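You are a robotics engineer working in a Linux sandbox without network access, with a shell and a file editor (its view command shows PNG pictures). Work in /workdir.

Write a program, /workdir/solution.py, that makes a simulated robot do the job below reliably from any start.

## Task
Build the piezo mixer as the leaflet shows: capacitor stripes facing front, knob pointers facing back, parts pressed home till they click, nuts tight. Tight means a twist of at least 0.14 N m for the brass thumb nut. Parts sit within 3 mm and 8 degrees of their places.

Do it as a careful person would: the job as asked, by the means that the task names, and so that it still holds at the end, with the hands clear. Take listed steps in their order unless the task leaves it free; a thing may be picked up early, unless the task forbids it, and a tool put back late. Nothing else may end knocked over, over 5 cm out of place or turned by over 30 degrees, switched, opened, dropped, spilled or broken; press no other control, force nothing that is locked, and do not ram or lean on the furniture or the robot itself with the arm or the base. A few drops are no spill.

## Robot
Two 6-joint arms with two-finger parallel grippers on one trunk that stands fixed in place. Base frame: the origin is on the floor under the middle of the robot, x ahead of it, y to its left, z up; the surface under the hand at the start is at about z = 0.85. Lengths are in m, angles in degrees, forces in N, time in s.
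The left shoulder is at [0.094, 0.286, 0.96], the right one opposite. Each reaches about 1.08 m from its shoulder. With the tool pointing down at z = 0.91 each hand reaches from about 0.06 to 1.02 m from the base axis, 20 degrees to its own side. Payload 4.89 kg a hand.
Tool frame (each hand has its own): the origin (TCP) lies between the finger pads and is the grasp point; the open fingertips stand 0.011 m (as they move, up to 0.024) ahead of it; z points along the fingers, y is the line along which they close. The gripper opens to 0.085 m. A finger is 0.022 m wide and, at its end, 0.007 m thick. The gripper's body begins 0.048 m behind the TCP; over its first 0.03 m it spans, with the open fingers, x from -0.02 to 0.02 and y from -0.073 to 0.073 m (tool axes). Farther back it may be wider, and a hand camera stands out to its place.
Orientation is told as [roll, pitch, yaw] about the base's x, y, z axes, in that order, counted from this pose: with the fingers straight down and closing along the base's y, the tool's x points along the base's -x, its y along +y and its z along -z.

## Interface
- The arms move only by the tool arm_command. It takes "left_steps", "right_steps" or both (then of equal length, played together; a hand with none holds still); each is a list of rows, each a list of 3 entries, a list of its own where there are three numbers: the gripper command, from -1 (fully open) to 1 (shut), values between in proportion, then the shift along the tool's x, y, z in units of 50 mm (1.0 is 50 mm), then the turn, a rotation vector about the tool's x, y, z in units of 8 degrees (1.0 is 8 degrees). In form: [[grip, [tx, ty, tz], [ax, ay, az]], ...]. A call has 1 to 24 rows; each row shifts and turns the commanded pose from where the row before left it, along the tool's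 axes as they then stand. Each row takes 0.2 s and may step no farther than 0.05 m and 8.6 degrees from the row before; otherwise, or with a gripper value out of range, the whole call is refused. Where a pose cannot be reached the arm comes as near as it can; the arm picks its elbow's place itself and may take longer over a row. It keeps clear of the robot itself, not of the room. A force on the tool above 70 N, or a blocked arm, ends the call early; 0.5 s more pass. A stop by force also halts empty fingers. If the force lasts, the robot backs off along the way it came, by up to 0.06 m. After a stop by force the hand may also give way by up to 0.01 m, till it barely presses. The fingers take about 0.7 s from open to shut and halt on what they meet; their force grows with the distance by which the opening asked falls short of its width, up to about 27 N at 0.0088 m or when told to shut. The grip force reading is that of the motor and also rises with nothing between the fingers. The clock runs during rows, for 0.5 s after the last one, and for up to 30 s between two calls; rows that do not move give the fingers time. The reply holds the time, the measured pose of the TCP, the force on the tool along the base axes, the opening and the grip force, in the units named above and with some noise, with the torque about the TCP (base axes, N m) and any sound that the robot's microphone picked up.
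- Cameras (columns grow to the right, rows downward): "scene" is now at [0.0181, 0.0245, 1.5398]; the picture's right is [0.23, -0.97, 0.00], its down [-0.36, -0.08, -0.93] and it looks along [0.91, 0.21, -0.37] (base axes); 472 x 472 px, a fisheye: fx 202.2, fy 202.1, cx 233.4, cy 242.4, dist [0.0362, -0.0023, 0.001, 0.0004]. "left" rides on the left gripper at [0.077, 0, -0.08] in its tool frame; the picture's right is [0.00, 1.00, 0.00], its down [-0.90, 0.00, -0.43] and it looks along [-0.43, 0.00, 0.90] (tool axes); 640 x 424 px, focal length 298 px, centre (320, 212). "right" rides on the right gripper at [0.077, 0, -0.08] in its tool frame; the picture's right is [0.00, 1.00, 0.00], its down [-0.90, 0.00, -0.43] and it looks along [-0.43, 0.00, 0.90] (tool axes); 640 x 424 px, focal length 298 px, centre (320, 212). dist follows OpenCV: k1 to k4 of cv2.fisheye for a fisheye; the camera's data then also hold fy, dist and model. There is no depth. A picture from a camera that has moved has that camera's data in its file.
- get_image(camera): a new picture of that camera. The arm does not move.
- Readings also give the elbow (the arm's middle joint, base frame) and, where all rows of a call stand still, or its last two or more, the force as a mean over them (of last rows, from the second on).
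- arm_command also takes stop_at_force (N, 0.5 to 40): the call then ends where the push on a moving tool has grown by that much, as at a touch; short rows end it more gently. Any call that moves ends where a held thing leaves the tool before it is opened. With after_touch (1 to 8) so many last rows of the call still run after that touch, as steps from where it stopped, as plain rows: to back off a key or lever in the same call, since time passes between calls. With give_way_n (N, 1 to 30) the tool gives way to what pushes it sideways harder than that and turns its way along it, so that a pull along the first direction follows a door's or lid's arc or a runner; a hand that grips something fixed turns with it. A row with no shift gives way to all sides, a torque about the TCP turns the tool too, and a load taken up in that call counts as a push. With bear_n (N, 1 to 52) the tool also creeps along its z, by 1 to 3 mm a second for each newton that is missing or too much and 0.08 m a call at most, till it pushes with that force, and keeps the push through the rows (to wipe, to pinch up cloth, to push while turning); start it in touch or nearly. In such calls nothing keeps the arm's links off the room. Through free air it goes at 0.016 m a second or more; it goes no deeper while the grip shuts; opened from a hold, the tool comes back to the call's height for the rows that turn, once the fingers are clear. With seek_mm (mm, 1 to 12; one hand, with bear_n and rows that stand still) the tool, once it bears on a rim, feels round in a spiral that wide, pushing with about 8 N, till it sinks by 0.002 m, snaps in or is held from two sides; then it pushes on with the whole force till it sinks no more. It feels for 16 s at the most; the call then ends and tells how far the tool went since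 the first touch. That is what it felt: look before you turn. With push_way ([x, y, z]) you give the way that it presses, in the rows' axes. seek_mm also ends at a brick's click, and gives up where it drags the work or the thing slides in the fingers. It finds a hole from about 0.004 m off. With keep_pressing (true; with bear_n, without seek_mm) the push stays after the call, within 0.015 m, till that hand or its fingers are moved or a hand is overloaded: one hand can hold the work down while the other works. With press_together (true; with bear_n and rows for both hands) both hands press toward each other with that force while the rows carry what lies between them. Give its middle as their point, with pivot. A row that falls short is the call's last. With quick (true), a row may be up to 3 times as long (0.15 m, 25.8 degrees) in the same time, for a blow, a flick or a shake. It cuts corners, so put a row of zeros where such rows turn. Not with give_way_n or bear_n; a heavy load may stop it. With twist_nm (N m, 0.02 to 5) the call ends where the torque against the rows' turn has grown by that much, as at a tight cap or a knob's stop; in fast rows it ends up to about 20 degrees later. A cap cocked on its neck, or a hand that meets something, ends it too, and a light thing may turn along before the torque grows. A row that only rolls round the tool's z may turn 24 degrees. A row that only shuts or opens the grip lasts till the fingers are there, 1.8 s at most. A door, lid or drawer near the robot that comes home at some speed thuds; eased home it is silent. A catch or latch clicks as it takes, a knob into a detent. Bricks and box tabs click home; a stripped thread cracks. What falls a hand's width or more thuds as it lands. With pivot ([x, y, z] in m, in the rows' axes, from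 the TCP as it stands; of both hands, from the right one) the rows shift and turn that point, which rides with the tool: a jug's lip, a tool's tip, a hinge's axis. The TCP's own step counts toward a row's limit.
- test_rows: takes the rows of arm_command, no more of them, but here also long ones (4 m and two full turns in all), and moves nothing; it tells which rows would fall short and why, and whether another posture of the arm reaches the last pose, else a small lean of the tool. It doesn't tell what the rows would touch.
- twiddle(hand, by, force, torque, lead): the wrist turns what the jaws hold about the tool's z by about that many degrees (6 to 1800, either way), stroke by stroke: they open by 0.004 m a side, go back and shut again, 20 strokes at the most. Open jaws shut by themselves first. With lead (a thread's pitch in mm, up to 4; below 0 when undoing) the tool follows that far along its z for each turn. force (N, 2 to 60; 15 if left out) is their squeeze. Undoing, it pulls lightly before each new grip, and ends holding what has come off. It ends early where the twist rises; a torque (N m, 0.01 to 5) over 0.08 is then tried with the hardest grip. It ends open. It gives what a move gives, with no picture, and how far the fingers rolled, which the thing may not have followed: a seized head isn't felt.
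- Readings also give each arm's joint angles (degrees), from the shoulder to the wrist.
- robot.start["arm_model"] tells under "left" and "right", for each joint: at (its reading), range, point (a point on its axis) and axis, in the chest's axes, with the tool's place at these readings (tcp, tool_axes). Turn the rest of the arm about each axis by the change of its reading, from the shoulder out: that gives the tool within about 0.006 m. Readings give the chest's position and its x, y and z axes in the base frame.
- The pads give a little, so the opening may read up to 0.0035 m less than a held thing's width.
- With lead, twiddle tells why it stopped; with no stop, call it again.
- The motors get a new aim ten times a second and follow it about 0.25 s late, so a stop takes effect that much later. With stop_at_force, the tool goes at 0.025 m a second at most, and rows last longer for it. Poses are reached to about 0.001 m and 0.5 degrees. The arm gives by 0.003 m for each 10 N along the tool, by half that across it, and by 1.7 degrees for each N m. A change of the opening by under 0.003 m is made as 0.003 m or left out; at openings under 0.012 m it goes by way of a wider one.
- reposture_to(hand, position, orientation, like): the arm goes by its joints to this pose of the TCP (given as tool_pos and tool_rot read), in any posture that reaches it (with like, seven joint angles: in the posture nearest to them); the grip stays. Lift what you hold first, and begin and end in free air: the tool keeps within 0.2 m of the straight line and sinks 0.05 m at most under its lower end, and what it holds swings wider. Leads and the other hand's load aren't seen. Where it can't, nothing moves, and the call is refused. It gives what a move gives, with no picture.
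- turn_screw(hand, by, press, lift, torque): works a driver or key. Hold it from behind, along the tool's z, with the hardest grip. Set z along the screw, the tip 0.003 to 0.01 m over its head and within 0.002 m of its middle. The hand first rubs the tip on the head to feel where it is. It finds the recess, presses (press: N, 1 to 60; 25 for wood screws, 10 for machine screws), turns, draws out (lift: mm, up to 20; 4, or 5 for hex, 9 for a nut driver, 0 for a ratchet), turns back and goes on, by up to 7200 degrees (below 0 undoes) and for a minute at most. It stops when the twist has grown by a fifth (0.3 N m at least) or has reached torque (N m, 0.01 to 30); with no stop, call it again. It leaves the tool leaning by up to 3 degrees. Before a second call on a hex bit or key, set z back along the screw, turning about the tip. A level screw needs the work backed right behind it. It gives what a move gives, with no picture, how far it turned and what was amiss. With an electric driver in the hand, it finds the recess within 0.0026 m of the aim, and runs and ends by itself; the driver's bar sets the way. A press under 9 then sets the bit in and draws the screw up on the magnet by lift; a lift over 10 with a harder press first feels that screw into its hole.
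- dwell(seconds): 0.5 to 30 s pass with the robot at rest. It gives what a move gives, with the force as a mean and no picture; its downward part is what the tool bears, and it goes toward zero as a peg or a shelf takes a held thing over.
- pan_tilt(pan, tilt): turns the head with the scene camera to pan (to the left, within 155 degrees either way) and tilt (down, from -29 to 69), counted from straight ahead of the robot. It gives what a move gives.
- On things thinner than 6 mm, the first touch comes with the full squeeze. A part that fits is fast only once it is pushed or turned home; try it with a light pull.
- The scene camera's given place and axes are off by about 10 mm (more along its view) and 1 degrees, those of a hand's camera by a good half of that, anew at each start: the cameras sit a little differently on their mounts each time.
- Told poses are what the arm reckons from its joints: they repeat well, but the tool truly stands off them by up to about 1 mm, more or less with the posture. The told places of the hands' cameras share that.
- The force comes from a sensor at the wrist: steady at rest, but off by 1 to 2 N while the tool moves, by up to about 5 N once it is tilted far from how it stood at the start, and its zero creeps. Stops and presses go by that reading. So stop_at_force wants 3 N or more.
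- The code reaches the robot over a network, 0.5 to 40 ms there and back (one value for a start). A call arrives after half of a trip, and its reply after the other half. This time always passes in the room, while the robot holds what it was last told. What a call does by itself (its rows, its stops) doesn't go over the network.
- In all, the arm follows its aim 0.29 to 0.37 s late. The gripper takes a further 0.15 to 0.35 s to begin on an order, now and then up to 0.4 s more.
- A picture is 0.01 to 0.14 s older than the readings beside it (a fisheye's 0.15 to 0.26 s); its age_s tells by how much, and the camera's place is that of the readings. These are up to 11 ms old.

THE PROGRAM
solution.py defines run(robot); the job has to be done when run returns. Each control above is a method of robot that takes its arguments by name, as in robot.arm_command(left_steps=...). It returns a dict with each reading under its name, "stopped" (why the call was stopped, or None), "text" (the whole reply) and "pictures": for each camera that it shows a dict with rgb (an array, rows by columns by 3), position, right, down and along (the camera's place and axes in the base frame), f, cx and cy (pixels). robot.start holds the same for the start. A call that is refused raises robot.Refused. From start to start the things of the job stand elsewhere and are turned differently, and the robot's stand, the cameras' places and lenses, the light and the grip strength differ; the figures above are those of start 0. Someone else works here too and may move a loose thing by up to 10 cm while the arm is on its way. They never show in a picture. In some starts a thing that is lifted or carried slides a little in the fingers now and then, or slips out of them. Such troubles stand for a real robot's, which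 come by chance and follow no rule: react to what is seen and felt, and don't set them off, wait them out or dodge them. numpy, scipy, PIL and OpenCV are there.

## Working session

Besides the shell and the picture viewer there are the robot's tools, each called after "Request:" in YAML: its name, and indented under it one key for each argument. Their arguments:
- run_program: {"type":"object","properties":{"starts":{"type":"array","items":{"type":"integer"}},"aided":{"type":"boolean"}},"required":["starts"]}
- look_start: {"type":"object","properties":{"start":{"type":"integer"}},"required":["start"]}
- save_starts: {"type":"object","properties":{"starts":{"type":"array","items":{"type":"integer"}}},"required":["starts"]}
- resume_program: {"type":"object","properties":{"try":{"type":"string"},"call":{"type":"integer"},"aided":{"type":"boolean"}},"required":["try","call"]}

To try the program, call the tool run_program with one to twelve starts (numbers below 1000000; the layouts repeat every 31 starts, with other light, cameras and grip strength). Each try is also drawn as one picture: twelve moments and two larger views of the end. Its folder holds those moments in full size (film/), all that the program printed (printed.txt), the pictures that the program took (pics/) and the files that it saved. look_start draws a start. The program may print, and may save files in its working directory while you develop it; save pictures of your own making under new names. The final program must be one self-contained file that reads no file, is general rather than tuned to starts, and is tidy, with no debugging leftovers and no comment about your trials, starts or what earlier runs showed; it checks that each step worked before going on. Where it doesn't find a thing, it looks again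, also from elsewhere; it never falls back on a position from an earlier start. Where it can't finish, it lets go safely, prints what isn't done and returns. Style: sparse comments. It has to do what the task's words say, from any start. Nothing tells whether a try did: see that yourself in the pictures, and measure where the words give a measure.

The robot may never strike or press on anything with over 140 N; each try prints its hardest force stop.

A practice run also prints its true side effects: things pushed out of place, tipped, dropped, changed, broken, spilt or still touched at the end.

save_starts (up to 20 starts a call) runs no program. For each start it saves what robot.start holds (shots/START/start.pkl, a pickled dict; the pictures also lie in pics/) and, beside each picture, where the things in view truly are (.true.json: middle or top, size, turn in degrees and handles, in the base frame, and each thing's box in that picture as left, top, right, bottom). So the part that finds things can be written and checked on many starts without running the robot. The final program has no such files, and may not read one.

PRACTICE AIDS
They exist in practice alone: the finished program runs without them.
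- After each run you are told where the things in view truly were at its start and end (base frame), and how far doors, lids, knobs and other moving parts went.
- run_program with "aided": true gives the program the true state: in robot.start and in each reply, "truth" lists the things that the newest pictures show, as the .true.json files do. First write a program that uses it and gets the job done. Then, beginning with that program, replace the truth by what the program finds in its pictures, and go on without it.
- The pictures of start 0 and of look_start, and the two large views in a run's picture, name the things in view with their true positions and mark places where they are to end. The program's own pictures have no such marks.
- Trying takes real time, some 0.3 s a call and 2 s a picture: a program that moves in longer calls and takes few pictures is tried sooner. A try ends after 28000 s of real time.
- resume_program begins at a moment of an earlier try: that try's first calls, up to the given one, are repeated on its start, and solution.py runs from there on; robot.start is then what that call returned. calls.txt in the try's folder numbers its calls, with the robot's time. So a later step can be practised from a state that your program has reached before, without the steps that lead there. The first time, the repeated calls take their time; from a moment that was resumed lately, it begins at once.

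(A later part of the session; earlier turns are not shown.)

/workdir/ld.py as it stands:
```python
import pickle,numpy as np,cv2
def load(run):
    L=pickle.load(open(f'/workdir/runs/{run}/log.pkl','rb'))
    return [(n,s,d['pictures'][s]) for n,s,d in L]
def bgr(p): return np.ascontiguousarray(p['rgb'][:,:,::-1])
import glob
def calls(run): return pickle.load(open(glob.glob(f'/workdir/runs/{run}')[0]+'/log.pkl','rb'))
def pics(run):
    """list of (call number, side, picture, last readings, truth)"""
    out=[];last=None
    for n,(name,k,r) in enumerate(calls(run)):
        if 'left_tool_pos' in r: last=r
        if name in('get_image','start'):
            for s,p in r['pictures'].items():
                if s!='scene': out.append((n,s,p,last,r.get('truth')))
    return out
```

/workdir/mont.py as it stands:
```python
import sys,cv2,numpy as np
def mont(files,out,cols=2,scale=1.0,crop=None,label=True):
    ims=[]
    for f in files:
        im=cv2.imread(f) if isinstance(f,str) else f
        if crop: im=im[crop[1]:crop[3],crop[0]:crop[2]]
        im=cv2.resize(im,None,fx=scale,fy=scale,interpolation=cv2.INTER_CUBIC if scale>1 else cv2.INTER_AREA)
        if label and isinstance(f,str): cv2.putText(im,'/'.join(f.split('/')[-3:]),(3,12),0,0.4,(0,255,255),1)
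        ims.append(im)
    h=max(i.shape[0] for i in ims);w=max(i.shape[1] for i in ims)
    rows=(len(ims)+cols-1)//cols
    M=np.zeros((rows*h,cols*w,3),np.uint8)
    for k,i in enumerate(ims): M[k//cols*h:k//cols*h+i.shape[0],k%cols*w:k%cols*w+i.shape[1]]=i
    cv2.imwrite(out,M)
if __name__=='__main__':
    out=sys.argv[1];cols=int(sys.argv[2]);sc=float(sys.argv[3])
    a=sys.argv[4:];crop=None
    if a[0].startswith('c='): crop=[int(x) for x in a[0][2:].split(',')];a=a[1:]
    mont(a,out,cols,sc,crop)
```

```bash
cd /workdir && cat src/50_room.py src/55_grasp.py src/60_arm.py src/65_kinds.py src/70_route.py
```

```text
@functools.cache
def hand_points(opening_mm, shut_mm):
    """Points on the fingertips and on the rest of the hand, in the tool frame."""
    solids = finger_solids(opening_mm * MM, shut_mm * MM)
    tips, rest = Shape(solids[:4], 3, 4), Shape(solids[4:] + body_solids(), 8, 9)
    return [np.float32(np.concatenate([s.points, s.edges[:, :3], *s.corners])) for s in (tips, rest)]


def arm_points(side, q):
    """Points along the middle of the arm's links."""
    tool, corner = chain(side, q)
    top, elbow, fore, fore_end, knee, wrist = np.moveaxis(corner, 1, 0)
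    z, inward = tool[:, :3, 2], unit(knee - fore_end)
    links = ((top, elbow, 5), (fore - 0.035 * inward, fore_end, 10), (fore_end - 0.02 * inward, knee + 0.03 * inward, 5),
             (knee, wrist + 0.3 * (wrist - knee), 4), (wrist - 0.03 * z, wrist + 0.11 * z, 4))
    return np.concatenate([np.linspace(a, b, count, axis=1) for a, b, count in links], 1)


class Relief:
    """The heights of everything on the table in cells of 1 mm, and the wall on the left."""

    CORNER, CELLS = np.array([0.1, -0.6]), (1280, 1440)

    def __init__(self, placed, wall):
        self.wall = wall
        height = np.full(self.CELLS, TABLE, np.float32)
        for corners in sorted((apply(T, c) for shape, T in placed for c in shape.corners), key=lambda c: c[:, 2].max()):
            outline = np.rint(hull((corners[:, :2] - self.CORNER)[:, ::-1] / MM - 0.5)).astype(np.int32)
            cv2.fillConvexPoly(height, outline, max(TABLE, corners[:, 2].max()))
        self.maps = {0: (height, 1)}

    def widened(self, mm):
        if mm not in self.maps:
            cell = 1 if mm < 6 else 2 if mm < 20 else 8
            coarse = cv2.dilate(self.maps[0][0], np.ones((cell, cell), np.uint8), anchor=(0, 0))[::cell, ::cell]
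            self.maps[mm] = cv2.dilate(coarse, disc(round(mm / cell))), cell
        return self.maps[mm]

    def under(self, points, mm):
        height, cell = self.widened(mm)
        i, j = (np.clip(((points[..., k] - self.CORNER[k]) / (cell * MM)).astype(np.int32), 0, height.shape[k] - 1)
                for k in (0, 1))
        return height[i, j]

    def above(self, poses, points, mm):
        """For each pose: how far the points stay above all that lies within mm to their side."""
        poses = np.float32(poses).reshape(-1, 4, 4)
        world = points @ poses[:, :3, :3].transpose(0, 2, 1) + poses[:, None, :3, 3]
        clear = (world[..., 2] - self.under(world, mm)).min(1)
        return np.where(world[..., 1].max(1) < self.wall - 5 * MM, clear, -1)

    def arm_clear(self, side, q):
        points = arm_points(side, q)
        return ((points[..., 2] - 0.055 > self.under(points, 48)) & (points[..., 1] < self.wall - 0.055)).all(1)

    def room_for(self, tools, opening, shut):
        """0 where the hand doesn't fit at a tool pose, 1 where it just fits, 2 where it has room to spare."""
        tips, rest = hand_points(round(opening / MM), round(shut / MM))
        fits = (self.above(tools, tips, 2) > 0.5 * MM) & (self.above(tools, rest, 6) > 3 * MM)
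        room = fits.astype(int)
        if fits.any():
            room[fits] += (self.above(tools[fits], tips, 5) > 0.5 * MM) & (self.above(tools[fits], rest, 12) > 7 * MM)
        return room

    def headroom(self, tools, opening, load=None):
        """How far hand and load stay above what they might brush on their way."""
        points = np.concatenate(hand_points(5 * math.ceil(opening / MM / 5 - 0.1), 5 * math.floor(opening / MM / 5)))[::2]
        return self.above(tools, points if load is None else np.r_[points, np.float32(load)], 12)

    def transit(self, side, start, goal, opening, load=None):
        """Tool poses from one set of joint angles to another, lifted over what lies between."""
        t = np.linspace(0, 1, 61)[:, None]
        ease, bump = np.clip(1.3 * t - 0.15, 0, 1), np.clip(np.minimum(t, 1 - t) / 0.2, 0, 1)
        needed = np.minimum(15 * MM, self.headroom(chain(side, [start, goal])[0], opening, load).min() - 3 * MM)
        for lift, swing in ((0, 0), (3, 0), (6, 0), (6, 8), (10, 0), (15, 0), (15, 12), (25, 0), (25, 20)):
            q = start + (ease if lift else t) * (goal - start) + bump * (swing * SIDE[side], -lift, 0, -lift, 0, 0)
            tools = chain(side, q)[0]
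            if ((q > JOINT_LOW - 4).all() and self.arm_clear(side, q[4:-4]).all()
                    and self.headroom(tools[2:-2], opening, load).min() > needed):
                return thinned(tools)
        return None


def thinned(tools):
    """Few poses that follow the same way, each within one row of the last."""
    kept = [tools[0]]
    for tool, following in zip(tools[1:], tools[2:]):
        distance, angle = gap_between(kept[-1], following)
        if distance > 0.045 or angle > 8.2:
            kept += line(kept[-1], tool, 0.046, 8.3)
    return kept[1:] + line(kept[-1], tools[-1], 0.046, 8.3)


FINGER_GAP, RELEASE_GAP = 5 * MM, 3.5 * MM


class Grasps:
    """Ways to pinch a part: tool poses in its frame, with widths and costs."""

    def __init__(self, pinches, angles=range(0, 360, 5)):
        """angles: of the fingers about the closing axis; at 0 they lie across the part, at 90 they point down it."""
        rows = []
        for axis, width, middle, deep, cost in pinches:
            for angle in angles:
                z = rot(axis, angle) @ np.cross(axis, EZ)
                rows.append(np.r_[np.cross(axis, z), axis, z, np.r_[middle, width, deep] * MM, cost])
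        rows = np.array(rows)
        self.axes, self.middle = rows[:, :9].reshape(-1, 3, 3).transpose(0, 2, 1), rows[:, 9:12]
        self.width, self.deep, self.cost = rows[:, 12], rows[:, 13:14], rows[:, 14]

    def where(self, chosen):
        some = copy.copy(self)
        vars(some).update({name: values[chosen] for name, values in vars(self).items()})
        return some

    def clear_of(self, floors):
        """Tool poses with the fingertips kept above floors (normal and height in the part's frame), and their costs."""
        x, y, z = np.moveaxis(self.axes, 2, 0)
        tip = self.middle + self.deep * z
        usable = np.ones(len(tip), bool)
        for normal, height in [*floors] * 2:
            low = tip @ normal - 11 * MM * np.abs(x @ normal) - (self.width / 2 + 12 * MM) * np.abs(y @ normal)
            way = normal - (y @ normal)[:, None] * y
            tip = tip + way * (np.maximum(height - low, 0) / np.maximum(way @ normal, 0.1))[:, None]
            usable &= z @ normal < -0.35
        past, aside = dot(tip - self.middle, z), np.abs(dot(tip - self.middle, x))
        usable &= (past > 0) & (aside < 11 * MM)
        tools = np.tile(np.eye(4), (len(tip), 1, 1))
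        tools[:, :3, :3], tools[:, :3, 3] = self.axes, tip - finger_reach(self.width)[:, None] * z
        cost = self.cost + 0.4 * np.maximum(5 - past / MM, 0) + 0.3 * np.maximum(aside / MM - 5, 0)
        return tools[usable], self.width[usable], cost[usable]


def flat_pinches(axis, width, height, deep, cost=0.0, y=0.0):
    """Pinches of two faces at a height of the part (mm), with the fingertips reaching deep past that point."""
    return [(s * axis, width, (0, y, height), deep, cost) for s in (-1, 1)]


def round_pinches(width, height, deep, cost=0.0, angles=range(0, 360, 10)):
    return [(rot(EZ, angle) @ EY, width, (0, 0, height), deep, cost) for angle in angles]


def loose_pinches(points):
    """Level pinches across a thing however it lies, given by points about its middle; skew ones cost more."""
    axes = np.array([rot(EZ, angle) @ EY for angle in range(0, 360, 10)])
    spans = [points[np.abs(points @ np.cross(axis, EZ)) < 11 * MM] @ axis / MM for axis in axes]
    widths = np.array([np.ptp(span) for span in spans])
    skew = widths - np.min([np.roll(widths, k) for k in range(-4, 5)], 0)
    return [(axis, np.ceil(np.ptp(span)), axis * (span.min() + span.max()) / 2, 7, extra / 4)
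            for axis, span, extra in zip(axes, spans, skew)]


def level_floor(at, height=TABLE):
    """A plane just over a height, in the frame of a part at a pose."""
    return at[2, :3], height + 2 * MM - at[2, 3]


def posture(side, tools, lift=0.05):
    """Joint angles at tool poses, and what each costs: infinite where it, or the way up from it, is out of reach."""
    q, fine = joints_for(side, tools)
    high, fine_high = joints_for(side, shifted(tools, lift * EZ))
    lean = np.degrees(np.arccos(np.clip(-tools[:, 2, 2], -1, 1)))
    cost = (lean / 30) ** 2 + np.maximum(30 - high[:, 2], 0) / 10 + np.maximum(np.abs(q[:, 5]) - 150, 0) / 15
    return q, np.where(fine & fine_high & (lean < 68) & (np.abs(high - q).max(1) < 45), cost, np.inf)


class Carry:
    """One hand's plan to take a part from one pose to another."""

    def __init__(self, arm, grasp, width, end, cost):
        self.arm, self.grasp, self.width, self.end, self.cost = arm, grasp, width, end, cost
        self.loose = False


def plan_carry(arm, grasps, start, ends, floors, relief, extra=None):
    """The cheapest carry from start to any of ends, or None; extra gives further costs of grasps."""
    heights = {TABLE, round(float(relief.under(start[:3, 3], 24)), 3)}
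    held, width, cost = map(np.concatenate, zip(*(grasps.clear_of([level_floor(start, h), *floors]) for h in heights)))
    if not len(held):
        return None
    q_pick, pick_cost = posture(arm.side, start @ held)
    cost = cost + pick_cost + 6 * np.abs((start @ held)[:, 2, 1]) + np.abs(q_pick[:, 5] - arm.joints[5]) / 600
    if extra:
        cost = cost + extra(held)
    usable = np.isfinite(cost) & relief.arm_clear(arm.side, q_pick)
    if not usable.any():
        return None
    held, width, cost, q_pick = held[usable], width[usable], cost[usable], q_pick[usable]
    places = (np.array(ends)[:, None] @ held).reshape(-1, 4, 4)
    of = np.tile(np.arange(len(held)), len(ends))
    q_place, place_cost = posture(arm.side, places)
    total = cost[of] + place_cost + np.abs(q_place[:, 5] - q_pick[of, 5]) / 400
    order = np.argsort(total)[:np.isfinite(total).sum()]
    pick_room, best = np.full(len(held), -1), None
    for first in range(0, len(order), 60):
        batch = order[first:first + 60]
        if best and total[batch[0]] >= best.cost:
            break
        batch = batch[relief.arm_clear(arm.side, q_place[batch])]
        for w in np.unique(width[of[batch]]):
            some = batch[width[of[batch]] == w]
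            new = np.unique(of[some][pick_room[of[some]] < 0])
            pick_room[new] = relief.room_for(start @ held[new], w + 2 * FINGER_GAP, w)
            some = some[pick_room[of[some]] > 0]
            for k, room in zip(some, relief.room_for(places[some], w + 2 * RELEASE_GAP, w)):
                price = total[k] + 1.5 * (2 - pick_room[of[k]]) + 0.7 * (2 - room)
                if room and (best is None or price < best.cost):
                    best = Carry(arm, held[of[k]], w, ends[k // len(held)], price)
    return best


class Arm:
    def __init__(self, robot, side):
        self.robot, self.side = robot, side
        self.grip, self.mount, self.tint = -1.0, np.eye(4), None
        self.load, self.held, self.width, self.sharpness, self.clicked = None, np.eye(4), 0.0, None, False
        self.read(robot.start)

    def read(self, reply):
        side = self.side
        turn = Rotation.from_euler("xyz", reply[f"{side}_tool_rot"], degrees=True).as_matrix()
        self.tool = pose(reply[f"{side}_tool_pos"], turn @ DOWN)
        self.joints = np.array(reply[f"{side}_joint angles"])[[0, 1, 3, 4, 5, 6]]
        self.opening = float(np.clip(reply[f"{side}_gripper_width"], 0, 0.085))
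        self.squeeze = reply[f"{side}_gripper_force"]
        self.stopped = reply["stopped"] or ""
        self.clicked |= any(sound in str(reply.get("heard")) for sound in ("snap", "click"))
        if self.load:
            self.load.pose = self.tool @ self.held

    def follow(self, tools, rest=0, **options):
        """Moves through tool poses, then stands still for so many rows; false if it was stopped."""
        steps = [inv(a) @ b for a, b in zip([self.tool, *tools], tools)] + [np.eye(4)] * rest
        rows = [[self.grip, (s[:3, 3] / 0.05).tolist(), (rotvec(s[:3, :3]) / 8).tolist()] for s in steps]
        return self.send(rows, **options)

    def send(self, rows, **options):
        for first in range(0, len(rows), 24):
            self.read(self.robot.arm_command(**{f"{self.side}_steps": rows[first:first + 24]}, **options))
            if self.load and self.opening < self.width / 4:
                raise Trouble(f"the {self.load.name} slipped out of the fingers")
            if self.stopped:
                return False
        return True

    def roll(self, degrees, **options):
        count = math.ceil(abs(degrees) / 23.9)
        return self.send([[self.grip, [0, 0, 0], [0, 0, degrees / count / 8]]] * count, **options)

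    def move(self, goal, step=0.03, rest=0, **options):
        return self.follow(line(self.tool, goal, step), rest, **options)

    def settle(self, goal):
        for _ in range(2):
            dbg("  settle", DIFF(goal, self.tool))
            if gap_between(self.tool, goal)[0] > 0.5 * MM:
                self.move(goal, stop_at_force=6)

    def set_opening(self, opening):
        self.grip = float(np.clip(1 - opening / 0.0425, -1, 1))

    def jaws(self, opening):
        self.set_opening(opening)
        self.follow([], rest=1)

    def grasp(self, thing, carry):
        """Shuts the jaws, which centre the thing and lay it flat between them."""
        self.jaws(0)
        if not (carry.width / 4 if carry.loose else carry.width - 4 * MM) < self.opening < carry.width + 4 * MM:
            raise Trouble(f"the fingers didn't close on the {thing.name} as expected")
        off = inv(self.tool) @ thing.pose @ carry.grasp
        self.held = pose(off[:3, 3] * (1, 0, 1), rot(EY, rotvec(off[:3, :3])[1])) @ inv(carry.grasp)
        self.load, self.width, self.sharpness = thing, carry.width, None
        thing.pose = self.tool @ self.held

    def release(self, gap=RELEASE_GAP):
        self.load = None
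        self.jaws(self.width + 2 * gap)

    def load_points(self):
        return apply(self.held, self.load.form.body) if self.load else None

    def press(self, force, rest=6, **options):
        """Pushes straight down."""
        self.follow([], rest, bear_n=force, push_way=(-self.tool[2, :3]).tolist(), **options)

    def look(self):
        return self.view(self.robot.get_image(camera=self.side)["pictures"][self.side])

    def view(self, picture):
        view = View(picture, self.mount, self.tint)
        view.hands, self.tint = [(finger_shape(round(self.opening / MM)), view.told @ inv(LENS))], view.tint
        return view

    def calibrate(self):
        """Finds how the camera sits on its mount from the open fingers in the first picture."""
        tips = Shape(fingertip_solids(self.opening), 1, 20)
        view = View(self.robot.start["pictures"][self.side], np.eye(4), np.ones(3))
        view.mount = rough_mount(view, tips)
        tool = view.told @ inv(LENS)
        seen, _ = fit_edges([view], tips, tool, spread(10, 0.7), (2, 1.2, 0.8))
        self.mount = inv(view.told) @ tool @ inv(seen) @ view.camera


@functools.cache
def finger_shape(opening_mm):
    return Shape(finger_solids(opening_mm * MM), 50, 50)


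def on_chassis(place, height, yaw=0):
    return pose(np.r_[place, height] * MM, rot(EZ, yaw))


class Kind:
    """A kind of part: how it is held, how its seat takes it and which turns of it are alike.

    Above its seat it first touches at the height rim; the fingertips stay above floor in its own frame (mm).
    Parts that never lie upright have grasps to give them to the other hand with.
    """

    def __init__(self, name, form, pinches, floor, rim, turns=(0,), lean=25, give=None):
        self.name, self.form, self.grasps, self.give = name, form, Grasps(pinches), give
        self.floor, self.rim, self.lean = (EZ, floor * MM), rim * MM, lean
        self.turns = [pose(R=rot(EZ, turn)) for turn in turns]

    def steep(self, grasps):
        """Costs of grasps for putting the part in."""
        lean = np.degrees(np.arccos(np.clip(-grasps[:, 2, 2], -1, 1)))
        return np.where(lean < self.lean + 1, lean / 25, np.inf)


def leaflet_steps():
    """The parts and their seats on the chassis, in the leaflet's order."""
    upright, on_side, on_head = np.eye(3), rot(EX, 90), rot(EX, 180)
    rolled = [upright, *(on_side @ rot(EZ, angle) for angle in range(0, 360, 60)), on_head]
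    battery = Kind("battery", Form(battery_solids(), "teal", 4.5, [upright, on_side]),
                   flat_pinches(EY, 26, 10, 8), 7, 6)
    beside_stripe = ((range(70, 111, 10), 0), ((0, 180), 1), (range(250, 291, 10), 2))
    capacitor = Kind("capacitor", Form(capacitor_solids(), "purple", 3.5, rolled, spin=1),
                     [p for angles, cost in beside_stripe for height, deep, more in ((13, 8, 0), (19, 5, 1.5))
                      for p in round_pinches(21.3, height, deep, cost + more, angles)], 3, 7.3,
                     give=Grasps(round_pinches(21.3, -1, 8, angles=range(0, 360, 5)), [0]))
    module = Kind("module", Form(module_solids(), "orange", 4.5, [upright, on_side, on_head]),
                  [p for axis in (EX, EY) for p in flat_pinches(axis, 27.8, 8, 8) + flat_pinches(axis, 27.8, 11, 3, 1)],
                  2.5, 6.8, range(0, 360, 90))
    panel = Kind("panel", Form(panel_solids(), "grey", 8, stand=12), flat_pinches(EX, 52, 12, 8, y=6.5), 5, 13, lean=35)
    nut = Kind("nut", Form(nut_solids(), "brass", 3, [upright, on_side], yaw=0), round_pinches(20, 5, 3), 2, 9.3,
               range(0, 360, 30), lean=0)
    steps = [(battery, on_chassis(BATTERY_BAY, BOARD + 2.3))]
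    steps += [(capacitor, on_chassis(place, SOCKET_TOP + 0.7)) for place in CAP_SOCKETS]
    steps += [(module, on_chassis(MODULE_SOCKET, SOCKET_TOP + 0.7))]
    for colour, x in CHANNEL_X.items():
        sides = flat_pinches(EY, 38.3, 15, 8) + flat_pinches(EY, 38.3, 15, 2.5, 1)
        card = Kind(f"{colour} card", Form(card_solids(colour), colour, 4, [rot(EY, 90), on_head]),
                    flat_pinches(EX, 11.6, 19, 7) + sides, 4, 5.5, (0, 180), give=Grasps(sides, range(-15, 16, 5)))
        steps += [(card, on_chassis((x, 0), SLOT_TOP + 2))]
    steps += [(panel, on_chassis((0, 0), POST_TOP - 0.4))] + [(nut, on_chassis(place, 60.7)) for place in POSTS]
    for colour, place in SHAFTS.items():
        knob = Kind(f"{colour} knob", Form(knob_solids(colour), colour, 3, rolled, spin=1),
                    round_pinches(26 if colour == "black" else 19, 8, 5), 3, 10.5)
        steps += [(knob, on_chassis(place, 61.2))]
    return steps


def cheapest(carries):
    return min(filter(None, carries), key=lambda carry: carry.cost, default=None)


def price(route):
    """How awkward one carry or a hand-over is; the slant that each hand-over has doesn't count."""
    return sum(carry.cost for carry in route) - 5 * (len(route) - 1) if route else np.inf


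class Planner:
    """Finds the way of one part to its seat: in one hand, from hand to hand, or first to a stop-over."""

    def __init__(self, arms, bench, kind, thing, seats):
        self.arms, self.kind, self.seats, self.start = arms, kind, seats, thing.pose
        self.relief = bench.relief(thing)
        self.spots = bench.free_spots(self.relief)

    def carry(self, grasps, start, ends, floors=(), extra=None):
        return cheapest(plan_carry(arm, grasps, start, ends, floors, self.relief, extra) for arm in self.arms)

    def finish(self, start):
        """The one or two carries that bring the part from a pose into its seat, or None."""
        kind = self.kind
        direct = self.carry(kind.grasps, start, self.seats, [kind.floor], kind.steep)
        routes = [direct and [direct]]
        if kind.give and price(routes[0]) > 4:
            routes += [self.hand_over(start, *pair) for pair in (self.arms, self.arms[::-1])]
        return min(routes, key=price)

    def hand_over(self, start, giver, taker):
        side = SIDE[taker.side]
        give = plan_carry(giver, self.kind.give, start, [start], [], self.relief)
        for spot in self.spots if give else ():
            offer = pose(spot + 0.085 * EZ, rot(EX, 45 * side) @ rot(EZ, 90 * side) @ DOWN)
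            q, cost = posture(giver.side, offer[None])
            if np.isfinite(cost[0]) and self.relief.arm_clear(giver.side, q)[0]:
                give.end = offer @ inv(give.grasp)
                if take := self.take_over(taker, give.end, give.grasp, give.width):
                    return [give, take]
        return None

    def take_over(self, taker, start, other_grasp, other_width):
        """The carry that takes the part at a pose out of the other hand and into its seat."""
        kind, fingers = self.kind, finger_shape(round(other_width / MM))
        width = round(kind.grasps.width.min() / MM)
        tips = hand_points(width + 14, width)[0][::3]

        def clear_of_giver(grasps):
            cost = kind.steep(grasps)
            usable = np.flatnonzero(np.isfinite(cost))
            into = inv(other_grasp) @ grasps[usable]
            gap = fingers.depth(tips @ into[:, :3, :3].transpose(0, 2, 1) + into[:, None, :3, 3]).min(1)
            cost[usable] += np.where(gap > 2 * MM, np.maximum(5 - gap / MM, 0) / 3, np.inf)
            return cost

        grasps = kind.grasps.where(kind.grasps.width < (width + 2) * MM)
        return plan_carry(taker, grasps, start, self.seats, [kind.floor], self.relief, clear_of_giver)

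    def stop_over(self, limit):
        """A carry to a bare spot from where the part goes on at a price under limit, or at least lies nearer to upright."""
        form, start, fallback = self.kind.form, self.start, None
        rests = [rest for rest in form.rests if not (self.kind.give and rest[2, 2] > 0.9)]
        for spot in self.spots[:2]:
            for rest in rests:
                ends = list(form.lying(spot, [rest], 30))
                while ends and (carry := self.carry(self.kind.grasps, start, ends, [level_floor(ends[0])])):
                    if max(price(self.finish(carry.end)), carry.cost) < limit:
                        return carry
                    if rest[2, 2] > start[2, 2] + 0.5 and limit == np.inf:
                        fallback = fallback or carry
                    ends = [end for end in ends if gap_between(end, carry.end)[1] > 40]
        return fallback

    def fetch(self):
        """A carry that brings the part to a bare spot in whatever pinch reaches it."""
        form, start = self.kind.form, self.start
        middle = pose(apply(start, form.middle))
        grasps = Grasps(loose_pinches(apply(start, form.shape.points) - middle[:3, 3]), range(25, 160, 5))
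        lift = (middle[2, 3] - TABLE - form.gap(start, None)[0]) * EZ
        ends = [pose(spot + lift, rot(EZ, yaw)) for spot in self.spots[:2] for yaw in range(0, 360, 45)]
        carry = self.carry(grasps, middle, ends, [level_floor(ends[0])])
        if carry:
            carry.grasp, carry.end = inv(start) @ middle @ carry.grasp, carry.end @ inv(middle) @ start
            carry.loose = True
        return carry
```

```bash
cd /workdir && cat exp/logged.py && cat sh.sh && cat dev.py && cat fitcol.py && ls runs tmp | head -100
```

```text
import pickle as _pk, time as _tm, traceback as _tb
_OUT = open("out.txt", "w")
_LOG, _STATES, _TRACKS = [], [], []


def dbg(*a):
    with np.printoptions(precision=1, suppress=True, linewidth=200):
        print(*(np.array(x) if isinstance(x, tuple) else x for x in a), file=_OUT, flush=True)


class Logged:
    def __init__(self, robot):
        self._r, self.start, self.Refused, self._n, self._p = robot, robot.start, robot.Refused, 0, 0
        _LOG.append(("start", {}, robot.start))

    def __getattr__(self, name):
        def call(**k):
            t0 = _tm.time()
            r = getattr(self._r, name)(**k)
            r["real"] = _tm.time() - t0
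            self._n += 1
            _LOG.append((name, k, r))
            opts = {a: (len(b) if a.endswith("steps") else b) for a, b in k.items() if a != "push_way"}
            if name == "get_image":
                dbg(f"#{self._n} pic", k["camera"], f"r{r['real']:.1f}")
                return r
            s = k.get("hand") or ("left" if "left_steps" in k else "right")
            extra = [l for l in r["text"].split("\n") if not l.startswith(("time", "left_", "right_", "chest", "head", "hardest", "stops so", "left joints", "right joints"))]
            if s + "_tool_pos" in r:
                dbg(f"#{self._n} t{r['time']} r{r['real']:.1f} {name if name != 'arm_command' else ''} {opts} p{r[s+'_tool_pos']} F{r[s+'_force']} w{r[s+'_gripper_width']*1000:.1f} g{r[s+'_gripper_force']}", *extra)
            return r
        return call


def logged(job):
    def run(robot):
        t = _tm.time(), _tm.process_time()
        try:
            job(Logged(robot))
        except Exception:
            dbg(_tb.format_exc()); print(_tb.format_exc()[-600:])
        _pk.dump(_LOG, open("log.pkl", "wb"))
        _pk.dump(_TRACKS, open("tracks.pkl", "wb"))
        print("real", round(_tm.time() - t[0]), "cpu", round(_tm.process_time() - t[1]), "from", _tm.strftime("%X", _tm.gmtime(t[0])))
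    return run


def DIFF(A, B, axes=np.eye(3)):
    return np.r_[axes.T @ (B[:3, 3] - A[:3, 3]) / MM, axes.T @ rotvec(B[:3, :3] @ A[:3, :3].T)]


def ERR(thing, T=None):
    T = thing.pose if T is None else T
    truth = next((r["truth"] for _, _, r in _LOG[::-1] if r.get("truth")), [])
    shape = thing.form.shape
    middle = apply(T, (0, 0, 0.037) if thing.name == "chassis" else shape.middle)
    c = [t for t in truth if all(w in t["name"] for w in thing.name.split())]
    if not c:
        return "E-"
    t = min(c, key=lambda t: np.linalg.norm(t["centre"] - middle))
    _TRACKS.append((len(_LOG) - 1, thing.name, T, t))
    tilt = np.degrees(np.arccos(np.clip(T[2, 2], -1, 1)))
    v = -T[:3, 2] if t["tilt"] > 60 else T[:3, 0]
    period = 90 if thing.name == "module" else 180 if "card" in thing.name or t["tilt"] > 60 else 360
    yaw = (np.degrees(np.arctan2(v[1], v[0])) - t["yaw"] + period / 2) % period - period / 2
    return f"E{((middle - t['centre']) / MM).round(1)} tilt {tilt:.0f}/{t['tilt']} yaw {0 if thing.name == 'nut' else yaw:.1f}"


class _Pickler(_pk.Pickler):
    def persistent_id(self, o):
        if isinstance(o, type) and globals().get(o.__name__) is o:
            return o.__name__
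        if isinstance(o, Logged):
            return "robot"


def CHECKPOINT(job, done):
    things = [(t.name, t.pose, t.level) for t in job.bench.things]
    if done == 0:
        with open("job.pkl", "wb") as f:
            _Pickler(f).dump(job)
    _STATES.append((len(_LOG) - 1, things))
    _pk.dump(_STATES, open("states.pkl", "wb"))
    return f"cpu {_tm.process_time():.0f}"
#!/bin/bash
# sh.sh run [from-regex] [lines] : compact log, without plain moves and pictures
f=$(ls -d runs/$1*|head -1)/out.txt
sed -n "/${2:-=====}/,\$p" $f | grep -vE "^#[0-9]+ pic" | grep -E "^[^#]|stopped|heard|went|twiddle${ALL:+|.}" | sed -E "s/'left_steps'/L/; s/'right_steps'/R/; s/'stop_at_force'/sf/; s/stopped in row ([0-9]+) \((left|right) hand\): the force on the tool changed by as much as was asked/STOP@\1/; s/; the commanded pose.*//; s/np.float64//g; s/the (left|right) tool went since the first touch/went/; s/stopped in row [0-9]+ \([a-z]+ hand\)://; s/it sank and bears again, or is held from two sides/SANK/; s/ r[0-9.]+ //; s/array//g; s/-0\. /0 /g; s/\. / /g; s/\.\]/]/g; s/ +/ /g; s/\[ /[/g; s/capacitor/cap/" | cut -c1-${W:-200} | head -${3:-60}
import glob,sys,pickle,time
for _f in sorted(glob.glob('/workdir/src/*.py')): exec(compile(open(_f).read(),_f,'exec'))
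from ld import load,bgr,calls,pics
from mont import mont
np.set_printoptions(precision=2,suppress=True,linewidth=160)
def draw(view,items,scale=3,crop=True,margin=15,gain=None):
    im=view.rgb[:,:,::-1]
    im=np.clip(im*(gain or 1),0,255).astype('u1')
    im=cv2.resize(im,None,fx=scale,fy=scale,interpolation=cv2.INTER_CUBIC);A=[]
    for shape,T in items:
        idx=view.edge_samples(shape,T);px=view.project(apply(T,shape.edges[idx,:3]));A.append(px)
        for u,v in (px+.5)*scale-.5: cv2.circle(im,(int(round(u)),int(round(v))),0 if scale<3 else 1,(255,0,255),-1)
    A=np.concatenate(A)
    if crop and len(A):
        a=np.maximum((A.min(0)-margin)*scale,0).astype(int);b=((A.max(0)+margin)*scale).astype(int);im=im[a[1]:b[1],a[0]:b[0]]
    return im
def fitdims(views,Ts,solids,which,reach=1.5,step=1.0):
    """per solid: refit bounding extents; prints new (cx,cy,w,d,low,high)"""
    for it,r in enumerate((reach*2,reach,reach,reach*.6)):
        sh=Shape(solids,step,20);N={i:[np.eye(6)*1e7,np.zeros(6),0] for i in which}
        for v,T in zip(views,Ts):
            idx=v.edge_samples(sh,T)
            if len(idx)<5: continue
            off,w,J=v.match(sh,T,idx,r);w=w/(1+(off/(.6*r))**2)**2
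            for i in which:
                m=sh.edge_of[idx]==i;s=solids[i]
                Jl=J[m,:3]@(inv(v.camera)@T@s.at)[:3,:3];P=apply(inv(s.at),sh.edges[idx[m],:3])
                lo=np.r_[s.outline.min(0),s.low];hi=np.r_[s.outline.max(0),s.high];t=(P-lo)/(hi-lo)
                if s.flat: t[:,2]=1
                K=np.c_[Jl*(1-t),Jl*t];N[i][0]+=K.T*w[m]@K;N[i][1]+=K.T@(w[m]*off[m]);N[i][2]+=w[m].sum()
        for i in which:
            s=solids[i];d=np.linalg.solve(N[i][0],N[i][1]);lo=np.r_[s.outline.min(0),s.low];hi=np.r_[s.outline.max(0),s.high]
            l2,h2=lo+d[:3],hi+d[3:]
            if s.flat: l2[2]=h2[2]-.05*MM
            s.outline=l2[:2]+(s.outline-lo[:2])/(hi-lo)[:2]*(h2-l2)[:2];s.low,s.high=l2[2],h2[2]
    for i in which:
        s=solids[i];lo,hi=s.outline.min(0)/MM,s.outline.max(0)/MM
        print(i,s.paint,'c',((lo+hi)/2).round(1),'s',(hi-lo).round(1),'z',round(s.low/MM,1),round(s.high/MM,1),'n',int(N[i][2]))
def dbg(*a):
    if VERBOSE: print(*a)
VERBOSE=False
ERR=DIFF=lambda *a:""
class Stub:
    def __init__(s,start): s.start=start
def views_of(run,skip_start=True):
    """[(call number, side, View, readings, truth)] with calibrated mounts"""
    C=calls(run);arms={h:Arm(Stub(C[0][2]),h) for h in SIDE}
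    for a in arms.values(): a.calibrate()
    out=[]
    for n,s,p,last,t in pics(run):
        if n==0 and skip_start: continue
        arms[s].read(last);v=arms[s].view(p);v.known=list(v.hands);out.append((n,s,v,last,t))
    return out
def true_pose(t,shape):
    n=t['name'];R=rot(EZ,t['yaw'])
    if 'card' in n:
        if abs(t['tilt']-90)>1: return None
        R=R@np.array([EZ,EY,-EX]).T
    elif t['tilt']>1: return None
    return pose(np.array(t['centre'])-R@shape.middle,R)
def solids_for(n):
    w=n.split()
    return (chassis_solids() if 'chassis' in n else panel_solids() if 'panel' in n else battery_solids() if 'battery' in n else capacitor_solids() if 'capac' in n else module_solids() if 'module' in n else card_solids(w[0]) if 'card' in n else nut_solids() if 'nut' in n else knob_solids('black' if 'black' in n else w[0]) if 'knob' in n else None)
def all_truth(run):
    T={}
    for name,k,r in calls(run):
        for t in r.get('truth') or []: T.setdefault((t['name'],*np.round(np.array(t['centre'][:2])/.008)),t)
    return list(T.values())
import pickle,numpy as np,re
S=pickle.load(open('/workdir/tmp/cols.pkl','rb'));out=[]
for k,X in S.items():
    X=X.astype(float);m=np.median(X,0);C=np.diag((1.4*np.median(abs(X-m),0))**2+1e-5)
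    for i in range(30):
        d=np.einsum('ij,jk,ik->i',X-m,np.linalg.inv(C),X-m);w=7/(4+d);m=w@X/w.sum();C=((X-m).T*w)@(X-m)/len(X)
    L=np.linalg.cholesky(C*1.2+np.diag([.012,.012,.12])**2)
    out.append(f'    "{k}": ({", ".join(f"{round(x,3)+0:g}" for x in np.r_[m,L[np.tril_indices(3)]])}),\n');print(len(X),out[-1],end='')
s=open('/workdir/src/15_colour.py').read()
s=re.sub(r'PAINTS = \{\n.*?\n\}\nPAINT = .*?\n','PAINTS = {\n'+''.join(out)+'}\nPAINT = {name: index for index, name in enumerate(PAINTS)}\n',s,count=1,flags=re.S)
open('/workdir/src/15_colour.py','w').write(s)
runs:
003_start0
004_start0
005_start0
006_start0
007_start1
007_start11
007_start2
007_start3
007_start7
007_start9
008_start0
008_start1
008_start10
008_start11
008_start2
008_start3
008_start4
008_start5
008_start6
008_start7
008_start8
008_start9
009_start1
010_start0
010_start1
010_start8

tmp:
M0.npy
a.png
b.png
bench0.pkl
bench1.pkl
bench10.pkl
bench11.pkl
bench2.pkl
bench3.pkl
bench4.pkl
bench5.pkl
bench6.pkl
bench7.pkl
bench8.pkl
bench9.pkl
boot.py
c.png
c1.py
cols.pkl
d1.py
d2.py
dry
f1.py
found0.pkl
found1.pkl
found10.pkl
found11.pkl
found2.pkl
found3.pkl
found4.pkl
found5.pkl
found6.pkl
found7.pkl
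found8.pkl
found9.pkl
g.py
g2.py
h.py
he0.npy
mounts.pkl
ms.pkl
o1
o2
p0.pkl
r.py
t.py
```

```bash
cd /workdir && cat tmp/boot.py; cat ld.py; cat pv.py; W=170 ./sh.sh 010_start8 ===== 70
```

```text
from dev import *
S={k:[] for k in PAINT};things=all_things()
for s in range(12):
    run=f'008_start{s}';V=[v for _,_,v,_,_ in views_of(run)];B=Bench(things);B.measure(V)
    for th,(T,l) in zip(things,pickle.load(open(f'tmp/found{s}.pkl','rb'))): th.pose=T if l or th.form.large else None
    for th,t in zip(things[4:6],[t for t in all_truth(run) if 'capac' in t['name']][:2]):
        if t['tilt']==0: th.pose=true_pose(t,th.form.shape)
    for v in V:
        F=colour_features(v.rgb,v.tint);eye=v.camera[:3,3]
        for th in things:
            if th.pose is None or not v.inside(v.project(th.middle),-50*th.form.large) or np.linalg.norm(eye-th.middle)>.47: continue
            f=th.form;sh=f.shape;v.expect(B.placed(th));T=th.pose
            if not f.large: T,_=climb([v],f,f.sketch,T[None],f.play(1.5,2,True),brood=48)
            T,q=fit_edges([v],sh,T,spread(1,.7),(1.5,1))
            P=apply(T,sh.skin[:,:3]);ok=(dot(unit(eye-P),sh.skin[:,3:6]@T[:3,:3].T)>.3)&v.inside(v.project(P))
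            ok[ok]&=~sh.hides(sh.skin[ok,:3],apply(inv(T),eye))
            px=np.rint(v.project(P[ok])).astype(int);vis=v.cover[px[:,1],px[:,0]]<P[ok,2];px=px[vis]
            for k,i in PAINT.items(): m=px[sh.paints[ok][vis]==i];S[k].append(F[m[:,1],m[:,0]][::1+len(m)//300])
        f=F[::8,::8].reshape(-1,3);S['mat'].append(f[np.abs(f[:,:2]).max(1)<.06][::5])
        S['pad'].append(F[340:400:4,100:150:4].reshape(-1,3))
S['paper']=S['grey']
pickle.dump({k:np.concatenate(v) for k,v in S.items()},open('tmp/cols.pkl','wb'))
import pickle,numpy as np,cv2
def load(run):
    L=pickle.load(open(f'/workdir/runs/{run}/log.pkl','rb'))
    return [(n,s,d['pictures'][s]) for n,s,d in L]
def bgr(p): return np.ascontiguousarray(p['rgb'][:,:,::-1])
import glob
def calls(run): return pickle.load(open(glob.glob(f'/workdir/runs/{run}')[0]+'/log.pkl','rb'))
def pics(run):
    """list of (call number, side, picture, last readings, truth)"""
    out=[];last=None
    for n,(name,k,r) in enumerate(calls(run)):
        if 'left_tool_pos' in r: last=r
        if name in('get_image','start'):
            for s,p in r['pictures'].items():
                if s!='scene': out.append((n,s,p,last,r.get('truth')))
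    return out
"pv.py run n[:x0,y0,x1,y1] ... : montage of a run's pictures by call number"
from dev import *
def show(ims,cols=3,name='a'):
    h=max(i.shape[0] for i in ims);w=max(i.shape[1] for i in ims);ims=[np.pad(i,((0,h-i.shape[0]),(0,w-i.shape[1]),(0,0))) for i in ims]
    cols=min(cols,len(ims));ims+=[ims[0]*0]*(-len(ims)%cols)
    cv2.imwrite(f'/workdir/tmp/{name}.png',np.vstack([np.hstack(ims[i:i+cols]) for i in range(0,len(ims),cols)]))
if __name__=='__main__':
    P={n:p for n,s,p,_,_ in pics(sys.argv[1])};ims=[]
    for a in sys.argv[2:]:
        n,*c=a.split(':');im=bgr(P[int(n)])
        if c: x0,y0,x1,y1=(200,100,440,300) if c[0]=='c' else map(int,c[0].split(','));im=im[y0:y1,x0:x1]
        im=cv2.resize(im,None,fx=420/im.shape[1],fy=420/im.shape[1],interpolation=cv2.INTER_CUBIC if c else cv2.INTER_AREA);cv2.putText(im,n,(3,14),0,.5,(255,255,255));ims.append(im)
    show(ims)
===== battery cpu 27
plan battery True [('left', (1.0), ([-0., 0., 31., -0., 0., -10]))]
 track battery [-0.1 -0.1 0 0 0 2.1] found 0.73 like 1.65 2952 E[-1.4 -0.9 -0.5] tilt 0/0 yaw 0.3
 track battery [0 0.1 0 0 0 0 ] found 0.68 like 1.6 5024 E[-1.4 -0.8 -0.5] tilt 0/0 yaw 0.3
 held battery [0.2 1 0 0 0 0.7] found 0.51 like [1.4 7777.4] E[-0.7 -1 -0.5] tilt 0/0 yaw -0.2
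#22 t52.3 {L: 4} p[0.856, 0.4527, 0.9764] F[-0.1, -0.2, 0.1] w0.0 g32.6 the held thing left the tool
TROUBLE the battery slipped out of the fingers
found battery [860.9 442.5 858.5] [0 0 10] True 1.39 E[-2.1 -0.5 -0.5] tilt 0/0 yaw -0.0
plan battery True [('left', (0.8), ([0., 0., 31., -0., 0., -10]))]
 track battery [0.4 0.1 0 0 0 0.2] found 0.71 like 1.55 2952 E[-1.7 -0.4 -0.5] tilt 0/0 yaw 0.1
 track battery [0.1 -0.2 0 0 0 0.2] found 0.7 like 1.61 5024 E[-1.6 -0.6 -0.5] tilt 0/0 yaw 0.3
 held battery [0.1 0.7 0 0 0 0.1] found 0.46 like [1.5 7891.4] E[-0.2 -0.6 -0.5] tilt 0/0 yaw -0.1
 held battery [-0.2 -0.1 0 0 0 0 ] found 0.59 like [1.3 7806 ] E[-0.3 -0.6 -1 ] tilt 0/1 yaw 0.0
 track chassis [-2.3 -1.8 0 0 0 0.3] found 0.25 like 1.38 73708 E[-0.9 1.6 0.1] tilt 0/0 yaw 0.4
found chassis [718.9 274.7 885.8] [0 0 10] True 1.36 E[-1.1 -0.3 0 ] tilt 0/0 yaw -0.1
 held battery [0.1 0.6 0 0 0 -0.4] found 0.65 like [1.3 7847.8] E[-0.8 -0.4 -0.1] tilt 0/0 yaw 0.4
 track chassis [-0.4 4 0 0 0 -0.9] found 0.18 like 1.22 71764 E[-1.6 3.7 0 ] tilt 0/0 yaw -1.0
found chassis [718.3 276.3 885.7] [0 0 10] True 1.36 E[-1.7 1.3 0 ] tilt 0/0 yaw 0.0
 held battery [-0.2 -0.1 0 0 0 0 ] found 0.57 like [1.2 7838.8] E[-1.3 -1.1 -0.2] tilt 0/1 yaw 0.0
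 track chassis [0.5 1 0 0 0 0.4] found 0.23 like 1.37 72202 E[-1.2 2.3 0 ] tilt 0/0 yaw 0.5
found chassis [718.8 277.2 885.8] [0 0 10] True 1.29 E[-1.2 2.2 0 ] tilt 0/0 yaw 0.5
 held battery [0.3 -0.9 0 0 0 0 ] found 0.44 like [1.3 7845.2] E[0 -1.2 0.1] tilt 0/0 yaw 0.6
 SLID battery [0.5 0 1.3 0 2.4 0.5] found 0.69 like [1.4 7638 ] E[-0.9 -1 -1.1] tilt 2/0 yaw 0.1
 track chassis [-0.3 -1.3 0 0 0 -0.2] found 0.28 like 1.36 72045 E[-1.4 0.9 0 ] tilt 0/0 yaw 0.3
found chassis [718.4 274.7 885.8] [0 0 10] True 1.28 E[-1.6 -0.3 0 ] tilt 0/0 yaw -0.0
TROUBLE the battery didn't find its seat
#48 t85.8 {L: 13, sf: 4} p[0.4416, 0.031, 0.8814] F[-0.8, -0.1, 1.5] w26.4 g43.7 STOP@10
found battery [440 29.6 858.5] [0 0 10] True 1.39 E[-1 -0.4 -0.5] tilt 0/0 yaw 0.5
found battery [440.2 29.7 858.5] [0 0 10] True 1.57 E[-0.8 -0.3 -0.5] tilt 0/0 yaw 0.6
plan battery True [('left', (1.0), ([-0., 0., 31., 0., 0., -10]))]
 track battery [0.4 -0.1 0 0 0 -0.3] found 0.62 like 1.57 2920 E[-0.5 -0.3 -0.5] tilt 0/0 yaw 0.3
 track battery [0.1 0.3 0 0 0 0 ] found 0.57 like 1.67 4906 E[-0.4 -0.1 -0.5] tilt 0/0 yaw 0.3
 held battery [0.6 -0.9 0 0 0 0.1] found 0.47 like [1.2 7832.8] E[-1.1 0.5 -0.5] tilt 0/0 yaw -0.9
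 held battery [0 0 0 0 0 0] found 0.44 like [1 7812.8] E[-1.1 0.3 -0.1] tilt 0/0 yaw -0.9
 track chassis [0.3 -0.9 0 0 0 0.1] found 0.49 like 1.17 57124 E[-1.3 -1.3 0 ] tilt 0/0 yaw 0.0
 held battery [0.1 -0.3 0 0 0 0.4] found 0.46 like [1.1 7814.2] E[-1.3 0.6 0.4] tilt 0/1 yaw -1.4
 track chassis [-0.2 -0.3 0 0 0 0.1] found 0.39 like 1.1 92657 E[-1.5 -1.5 0 ] tilt 0/0 yaw 0.2
 settle [-0.4 0.7 0.5 0 -0.3 0 ]
 settle [0.4 0.8 0 0.1 0.2 -0.1]
#74 t126.2 {L: 6, 'bear_n': 27, 'seek_mm': 4} p[0.7721, 0.337, 0.8975] F[-3.7, -0.1, 2.2] w26.4 g43.7 went: [0.0003, 0.0015, -0.0075] heard: snap SANK
 pressed True [0.5 1 -0.8 -1.6 0.1 0.2] E[-1.2 0.4 -1 ] tilt 2/0 yaw -0.7
 track chassis [0.1 -1.4 0 0 0 -0.5] found 0.52 like 1.15 74507 E[-1.4 -1 0.1] tilt 0/0 yaw -0.4
 seated battery [0.1 1.7 0 0 0 1.1] found 0.48 like 1.2 3433 E[-0.9 -1.1 -0.1] tilt 0/0 yaw -0.3
===== cap cpu 34
plan cap True [('left', (0.1), ([0 , 0 , 29.3, 0 , 0 , -10 ]))]
 track cap [-0.1 0.3 0 0 0 -0.8] found 0.7 like 0.65 1900 E[-1.7 -0.2 -0.1] tilt 0/0 yaw 1.0
 track cap [0.4 -0.2 0 0 0 0.3] found 0.66 like 0.83 3008 E[-1.3 -0.4 -0.1] tilt 0/0 yaw 1.2
 held cap [-0.4 -1.1 0 0 0 2.8] found 0.51 like [0.8 4985.8] E[-1.3 -0.6 -0.1] tilt 0/1 yaw -1.6
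 held cap [1.2 -0.2 0 0 0 0.6] found 0.44 like [-0.8 5022.3] E[-2 -0.4 0 ] tilt 0/1 yaw -2.1
 SLID cap [2.2 -0.3 6.6 0.8 35 2 ] found 0.23 like [-0.3 3531.6] E[2.1 -1.7 -8.1] tilt 35/1 yaw -6.2
TROUBLE the cap sits askew in the fingers
#94 t158.1 {L: 13, sf: 4} p[0.4407, 0.0303, 0.8859] F[-0.4, -0.5, 1.1] w22.0 g43.9 STOP@9
found cap [438.9 52.3 860.6] [9.8 -2 0 ] True 1.9 E[-2.1 -0.7 -0.4] tilt 90/90 yaw -18.2
found cap [438.7 55 866 ] [0 0 -10] True 1.63 E[-2.3 2 5 ] tilt 180/90 yaw -36.8
plan cap True [('left', (1.2), ([1.4, -4 , 29.3, -0.9, 2.4, -9.7]))]
 track cap [0.1 0.2 0 0 0 -1.4] found 0.66 like 1.2 2166 E[-1.3 -0.4 -0.1] tilt 0/0 yaw 0.4
 track cap [-0.1 -0.3 0 0 0 -0.6] found 0.61 like 1.37 3244 E[-1.4 -0.8 -0.1] tilt 0/0 yaw -0.2
 held cap [0 -0.3 0 0.1 0 -0.3] found 0.48 like [1.3 4726.5] E[-1.2 -0.3 -0.1] tilt 0/0 yaw -0.0
 held cap [0.6 -0.6 0 0.7 0 3.5] found 0.5 like [0 4771.2] E[-2 -1.2 -1 ] tilt 0/0 yaw -3.9
 SLID cap [1.6 -0.5 0.7 0.7 13.4 1.1] found 0.45 like [0.1 4211.3] E[-0.8 -0.6 -2.2] tilt 13/0 yaw -1.1
TROUBLE the cap sits askew in the fingers
#119 t196.3 {L: 12, sf: 4} p[0.4361, -0.0215, 0.8856] F[0.1, 0.2, 1.4] w22.0 g43.5 STOP@9
found cap [439.8 2.5 860.6] [10 -0.3 0 ] True 1.8 E[-2.2 -0.5 -0.4] tilt 90/90 yaw 18.6
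found cap [439.6 51.8 860.6] [9.9 1.7 0 ] True 1.89 E[-1.4 -1.2 -0.4] tilt 90/90 yaw -17.8
found cap [440.1 5.8 865.9] [0 0 -10] True 1.58 E[-1.9 2.8 4.9] tilt 180/90 yaw -61.1
plan cap True [('right', (0.3), ([16.6, -1.4, -1 , -10 , 0.9, 0 ])), ('left', (5.5), ([0 , 0 , 38.3, 0 , 0 , -10 ]))]
 track cap [0.7 3.1 0 0 0 -0.1] found 0.72 like 1.69 1181 E[-0.7 1.9 -0.4] tilt 90/90 yaw -17.9
 track cap [0.4 0.1 0 0 0 0.1] found 0.66 like 1.69 2080 E[-0.3 2 -0.4] tilt 90/90 yaw -17.8
 held cap [-1.8 -0.7 0 0 0 -1.2] found 0.4 like [0.9 3205.7] E[0.5 3.8 -0.4] tilt 90/90 yaw -82.2
 held cap [-6.9 0.4 0 0 0 0.2] found 0.29 like [1.6 3117.6] E[-0.1 8.1 7.1] tilt 45/45 yaw 4.7
```

```bash
cd /workdir && grep -nE "pic|held|track" runs/010_start8/out.txt | sed -n 45,75p | cut -c1-90; grep -nE "pic|held|track|seated" runs/010_start0/out.txt | head -24 | cut -c1-110
```

```text
123:#70 pic left r1.2
124:  held battery [ 0.1 -0.3 -0.   0.   0.   0.4] found 0.46 like [   1.1 7814.2] E[-1.3 
125:  track chassis [-0.2 -0.3  0.  -0.  -0.   0.1] found 0.39 like 1.1 92657 E[-1.5 -1.5 
131:#74 t126.2 r16.6  {'left_steps': 6, 'bear_n': 27, 'seek_mm': 4} p[0.7721, 0.337, 0.897
136:#78 pic left r0.8
137:  track chassis [ 0.1 -1.4  0.   0.   0.  -0.5] found 0.52 like 1.15 74507 E[-1.4 -1. 
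142:#80 pic left r1.3
143:  track capacitor [-0.1  0.3  0.  -0.  -0.  -0.8] found 0.7 like 0.65 1900 E[-1.7 -0.2
145:#82 pic left r0.8
146:  track capacitor [ 0.4 -0.2 -0.   0.  -0.   0.3] found 0.66 like 0.83 3008 E[-1.3 -0.
150:#86 pic left r1.1
151:  held capacitor [-0.4 -1.1  0.   0.  -0.   2.8] found 0.51 like [   0.8 4985.8] E[-1.
154:#89 pic left r0.9
155:  held capacitor [ 1.2 -0.2 -0.  -0.  -0.   0.6] found 0.44 like [  -0.8 5022.3] E[-2.
165:#97 pic left r1.3
168:#99 pic left r0.8
171:#102 pic left r1.3
176:#105 pic left r0.8
177:  track capacitor [ 0.1  0.2  0.   0.  -0.  -1.4] found 0.66 like 1.2 2166 E[-1.3 -0.4
179:#107 pic left r0.8
180:  track capacitor [-0.1 -0.3 -0.   0.  -0.  -0.6] found 0.61 like 1.37 3244 E[-1.4 -0.
184:#111 pic left r0.8
185:  held capacitor [ 0.  -0.3  0.   0.1 -0.  -0.3] found 0.48 like [   1.3 4726.5] E[-1.
188:#114 pic left r0.9
189:  held capacitor [ 0.6 -0.6 -0.   0.7 -0.   3.5] found 0.5 like [  -0.  4771.2] E[-2. 
199:#122 pic left r0.9
202:#124 pic left r1.5
205:#127 pic left r1.1
212:#131 pic right r0.8
213:  track capacitor [ 0.7  3.1 -0.   0.  -0.  -0.1] found 0.72 like 1.69 1181 E[-0.7  1.
215:#133 pic right r0.8
2:#2 pic right r1.0
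4:#4 pic right r1.1
6:#6 pic right r0.9
9:#9 pic left r1.1
11:#11 pic left r1.1
13:#13 pic left r1.5
37:#15 pic left r1.4
38:  track battery [-0.8 -0.6 -0.   0.  -0.   1.1] found 0.62 like 0.21 2716 E[ 0.5  0.1 -0.5] tilt 0/0 yaw 0.
40:#17 pic left r0.8
44:#19 pic left r0.9
45:  track battery [ 0.2  0.2 -0.   0.  -0.  -0.5] found 0.64 like 0.23 2706 E[ 0.5  0.  -0.5] tilt 0/0 yaw -0
47:#21 pic left r1.2
51:#23 pic left r0.8
52:  track battery [ 0.3 -0.3 -0.   0.   0.  -0.5] found 0.63 like 0.21 2705 E[ 0.7 -0.4 -0.5] tilt 0/0 yaw -0
54:#25 pic left r0.9
58:#27 pic left r1.4
59:  track battery [-0.2  0.3 -0.   0.  -0.   0.8] found 0.63 like 0.2 2712 E[ 0.8  0.2 -0.5] tilt 0/0 yaw -0.
61:#29 pic left r0.9
65:#31 pic left r0.8
66:  track battery [ 0.4  0.4 -0.   0.   0.   0.1] found 0.61 like 0.2 2716 E[ 0.9  0.1 -0.5] tilt 0/0 yaw -0.
68:#33 pic left r1.3
72:#35 pic left r0.9
73:  track battery [ 2.1  3.7 -0.   0.   0.  -0.1] found 0.32 like 0.09 2756 E[ 2.5  3.6 -0.5] tilt 0/0 yaw -0
75:#37 pic left r0.8
```

```bash
cd /workdir && python pv.py 010_start8 86 89 114 70 78 80 && cp tmp/a.png tmp/b.png && python pv.py 010_start0 15 13 9
```

```text
(no output)
```

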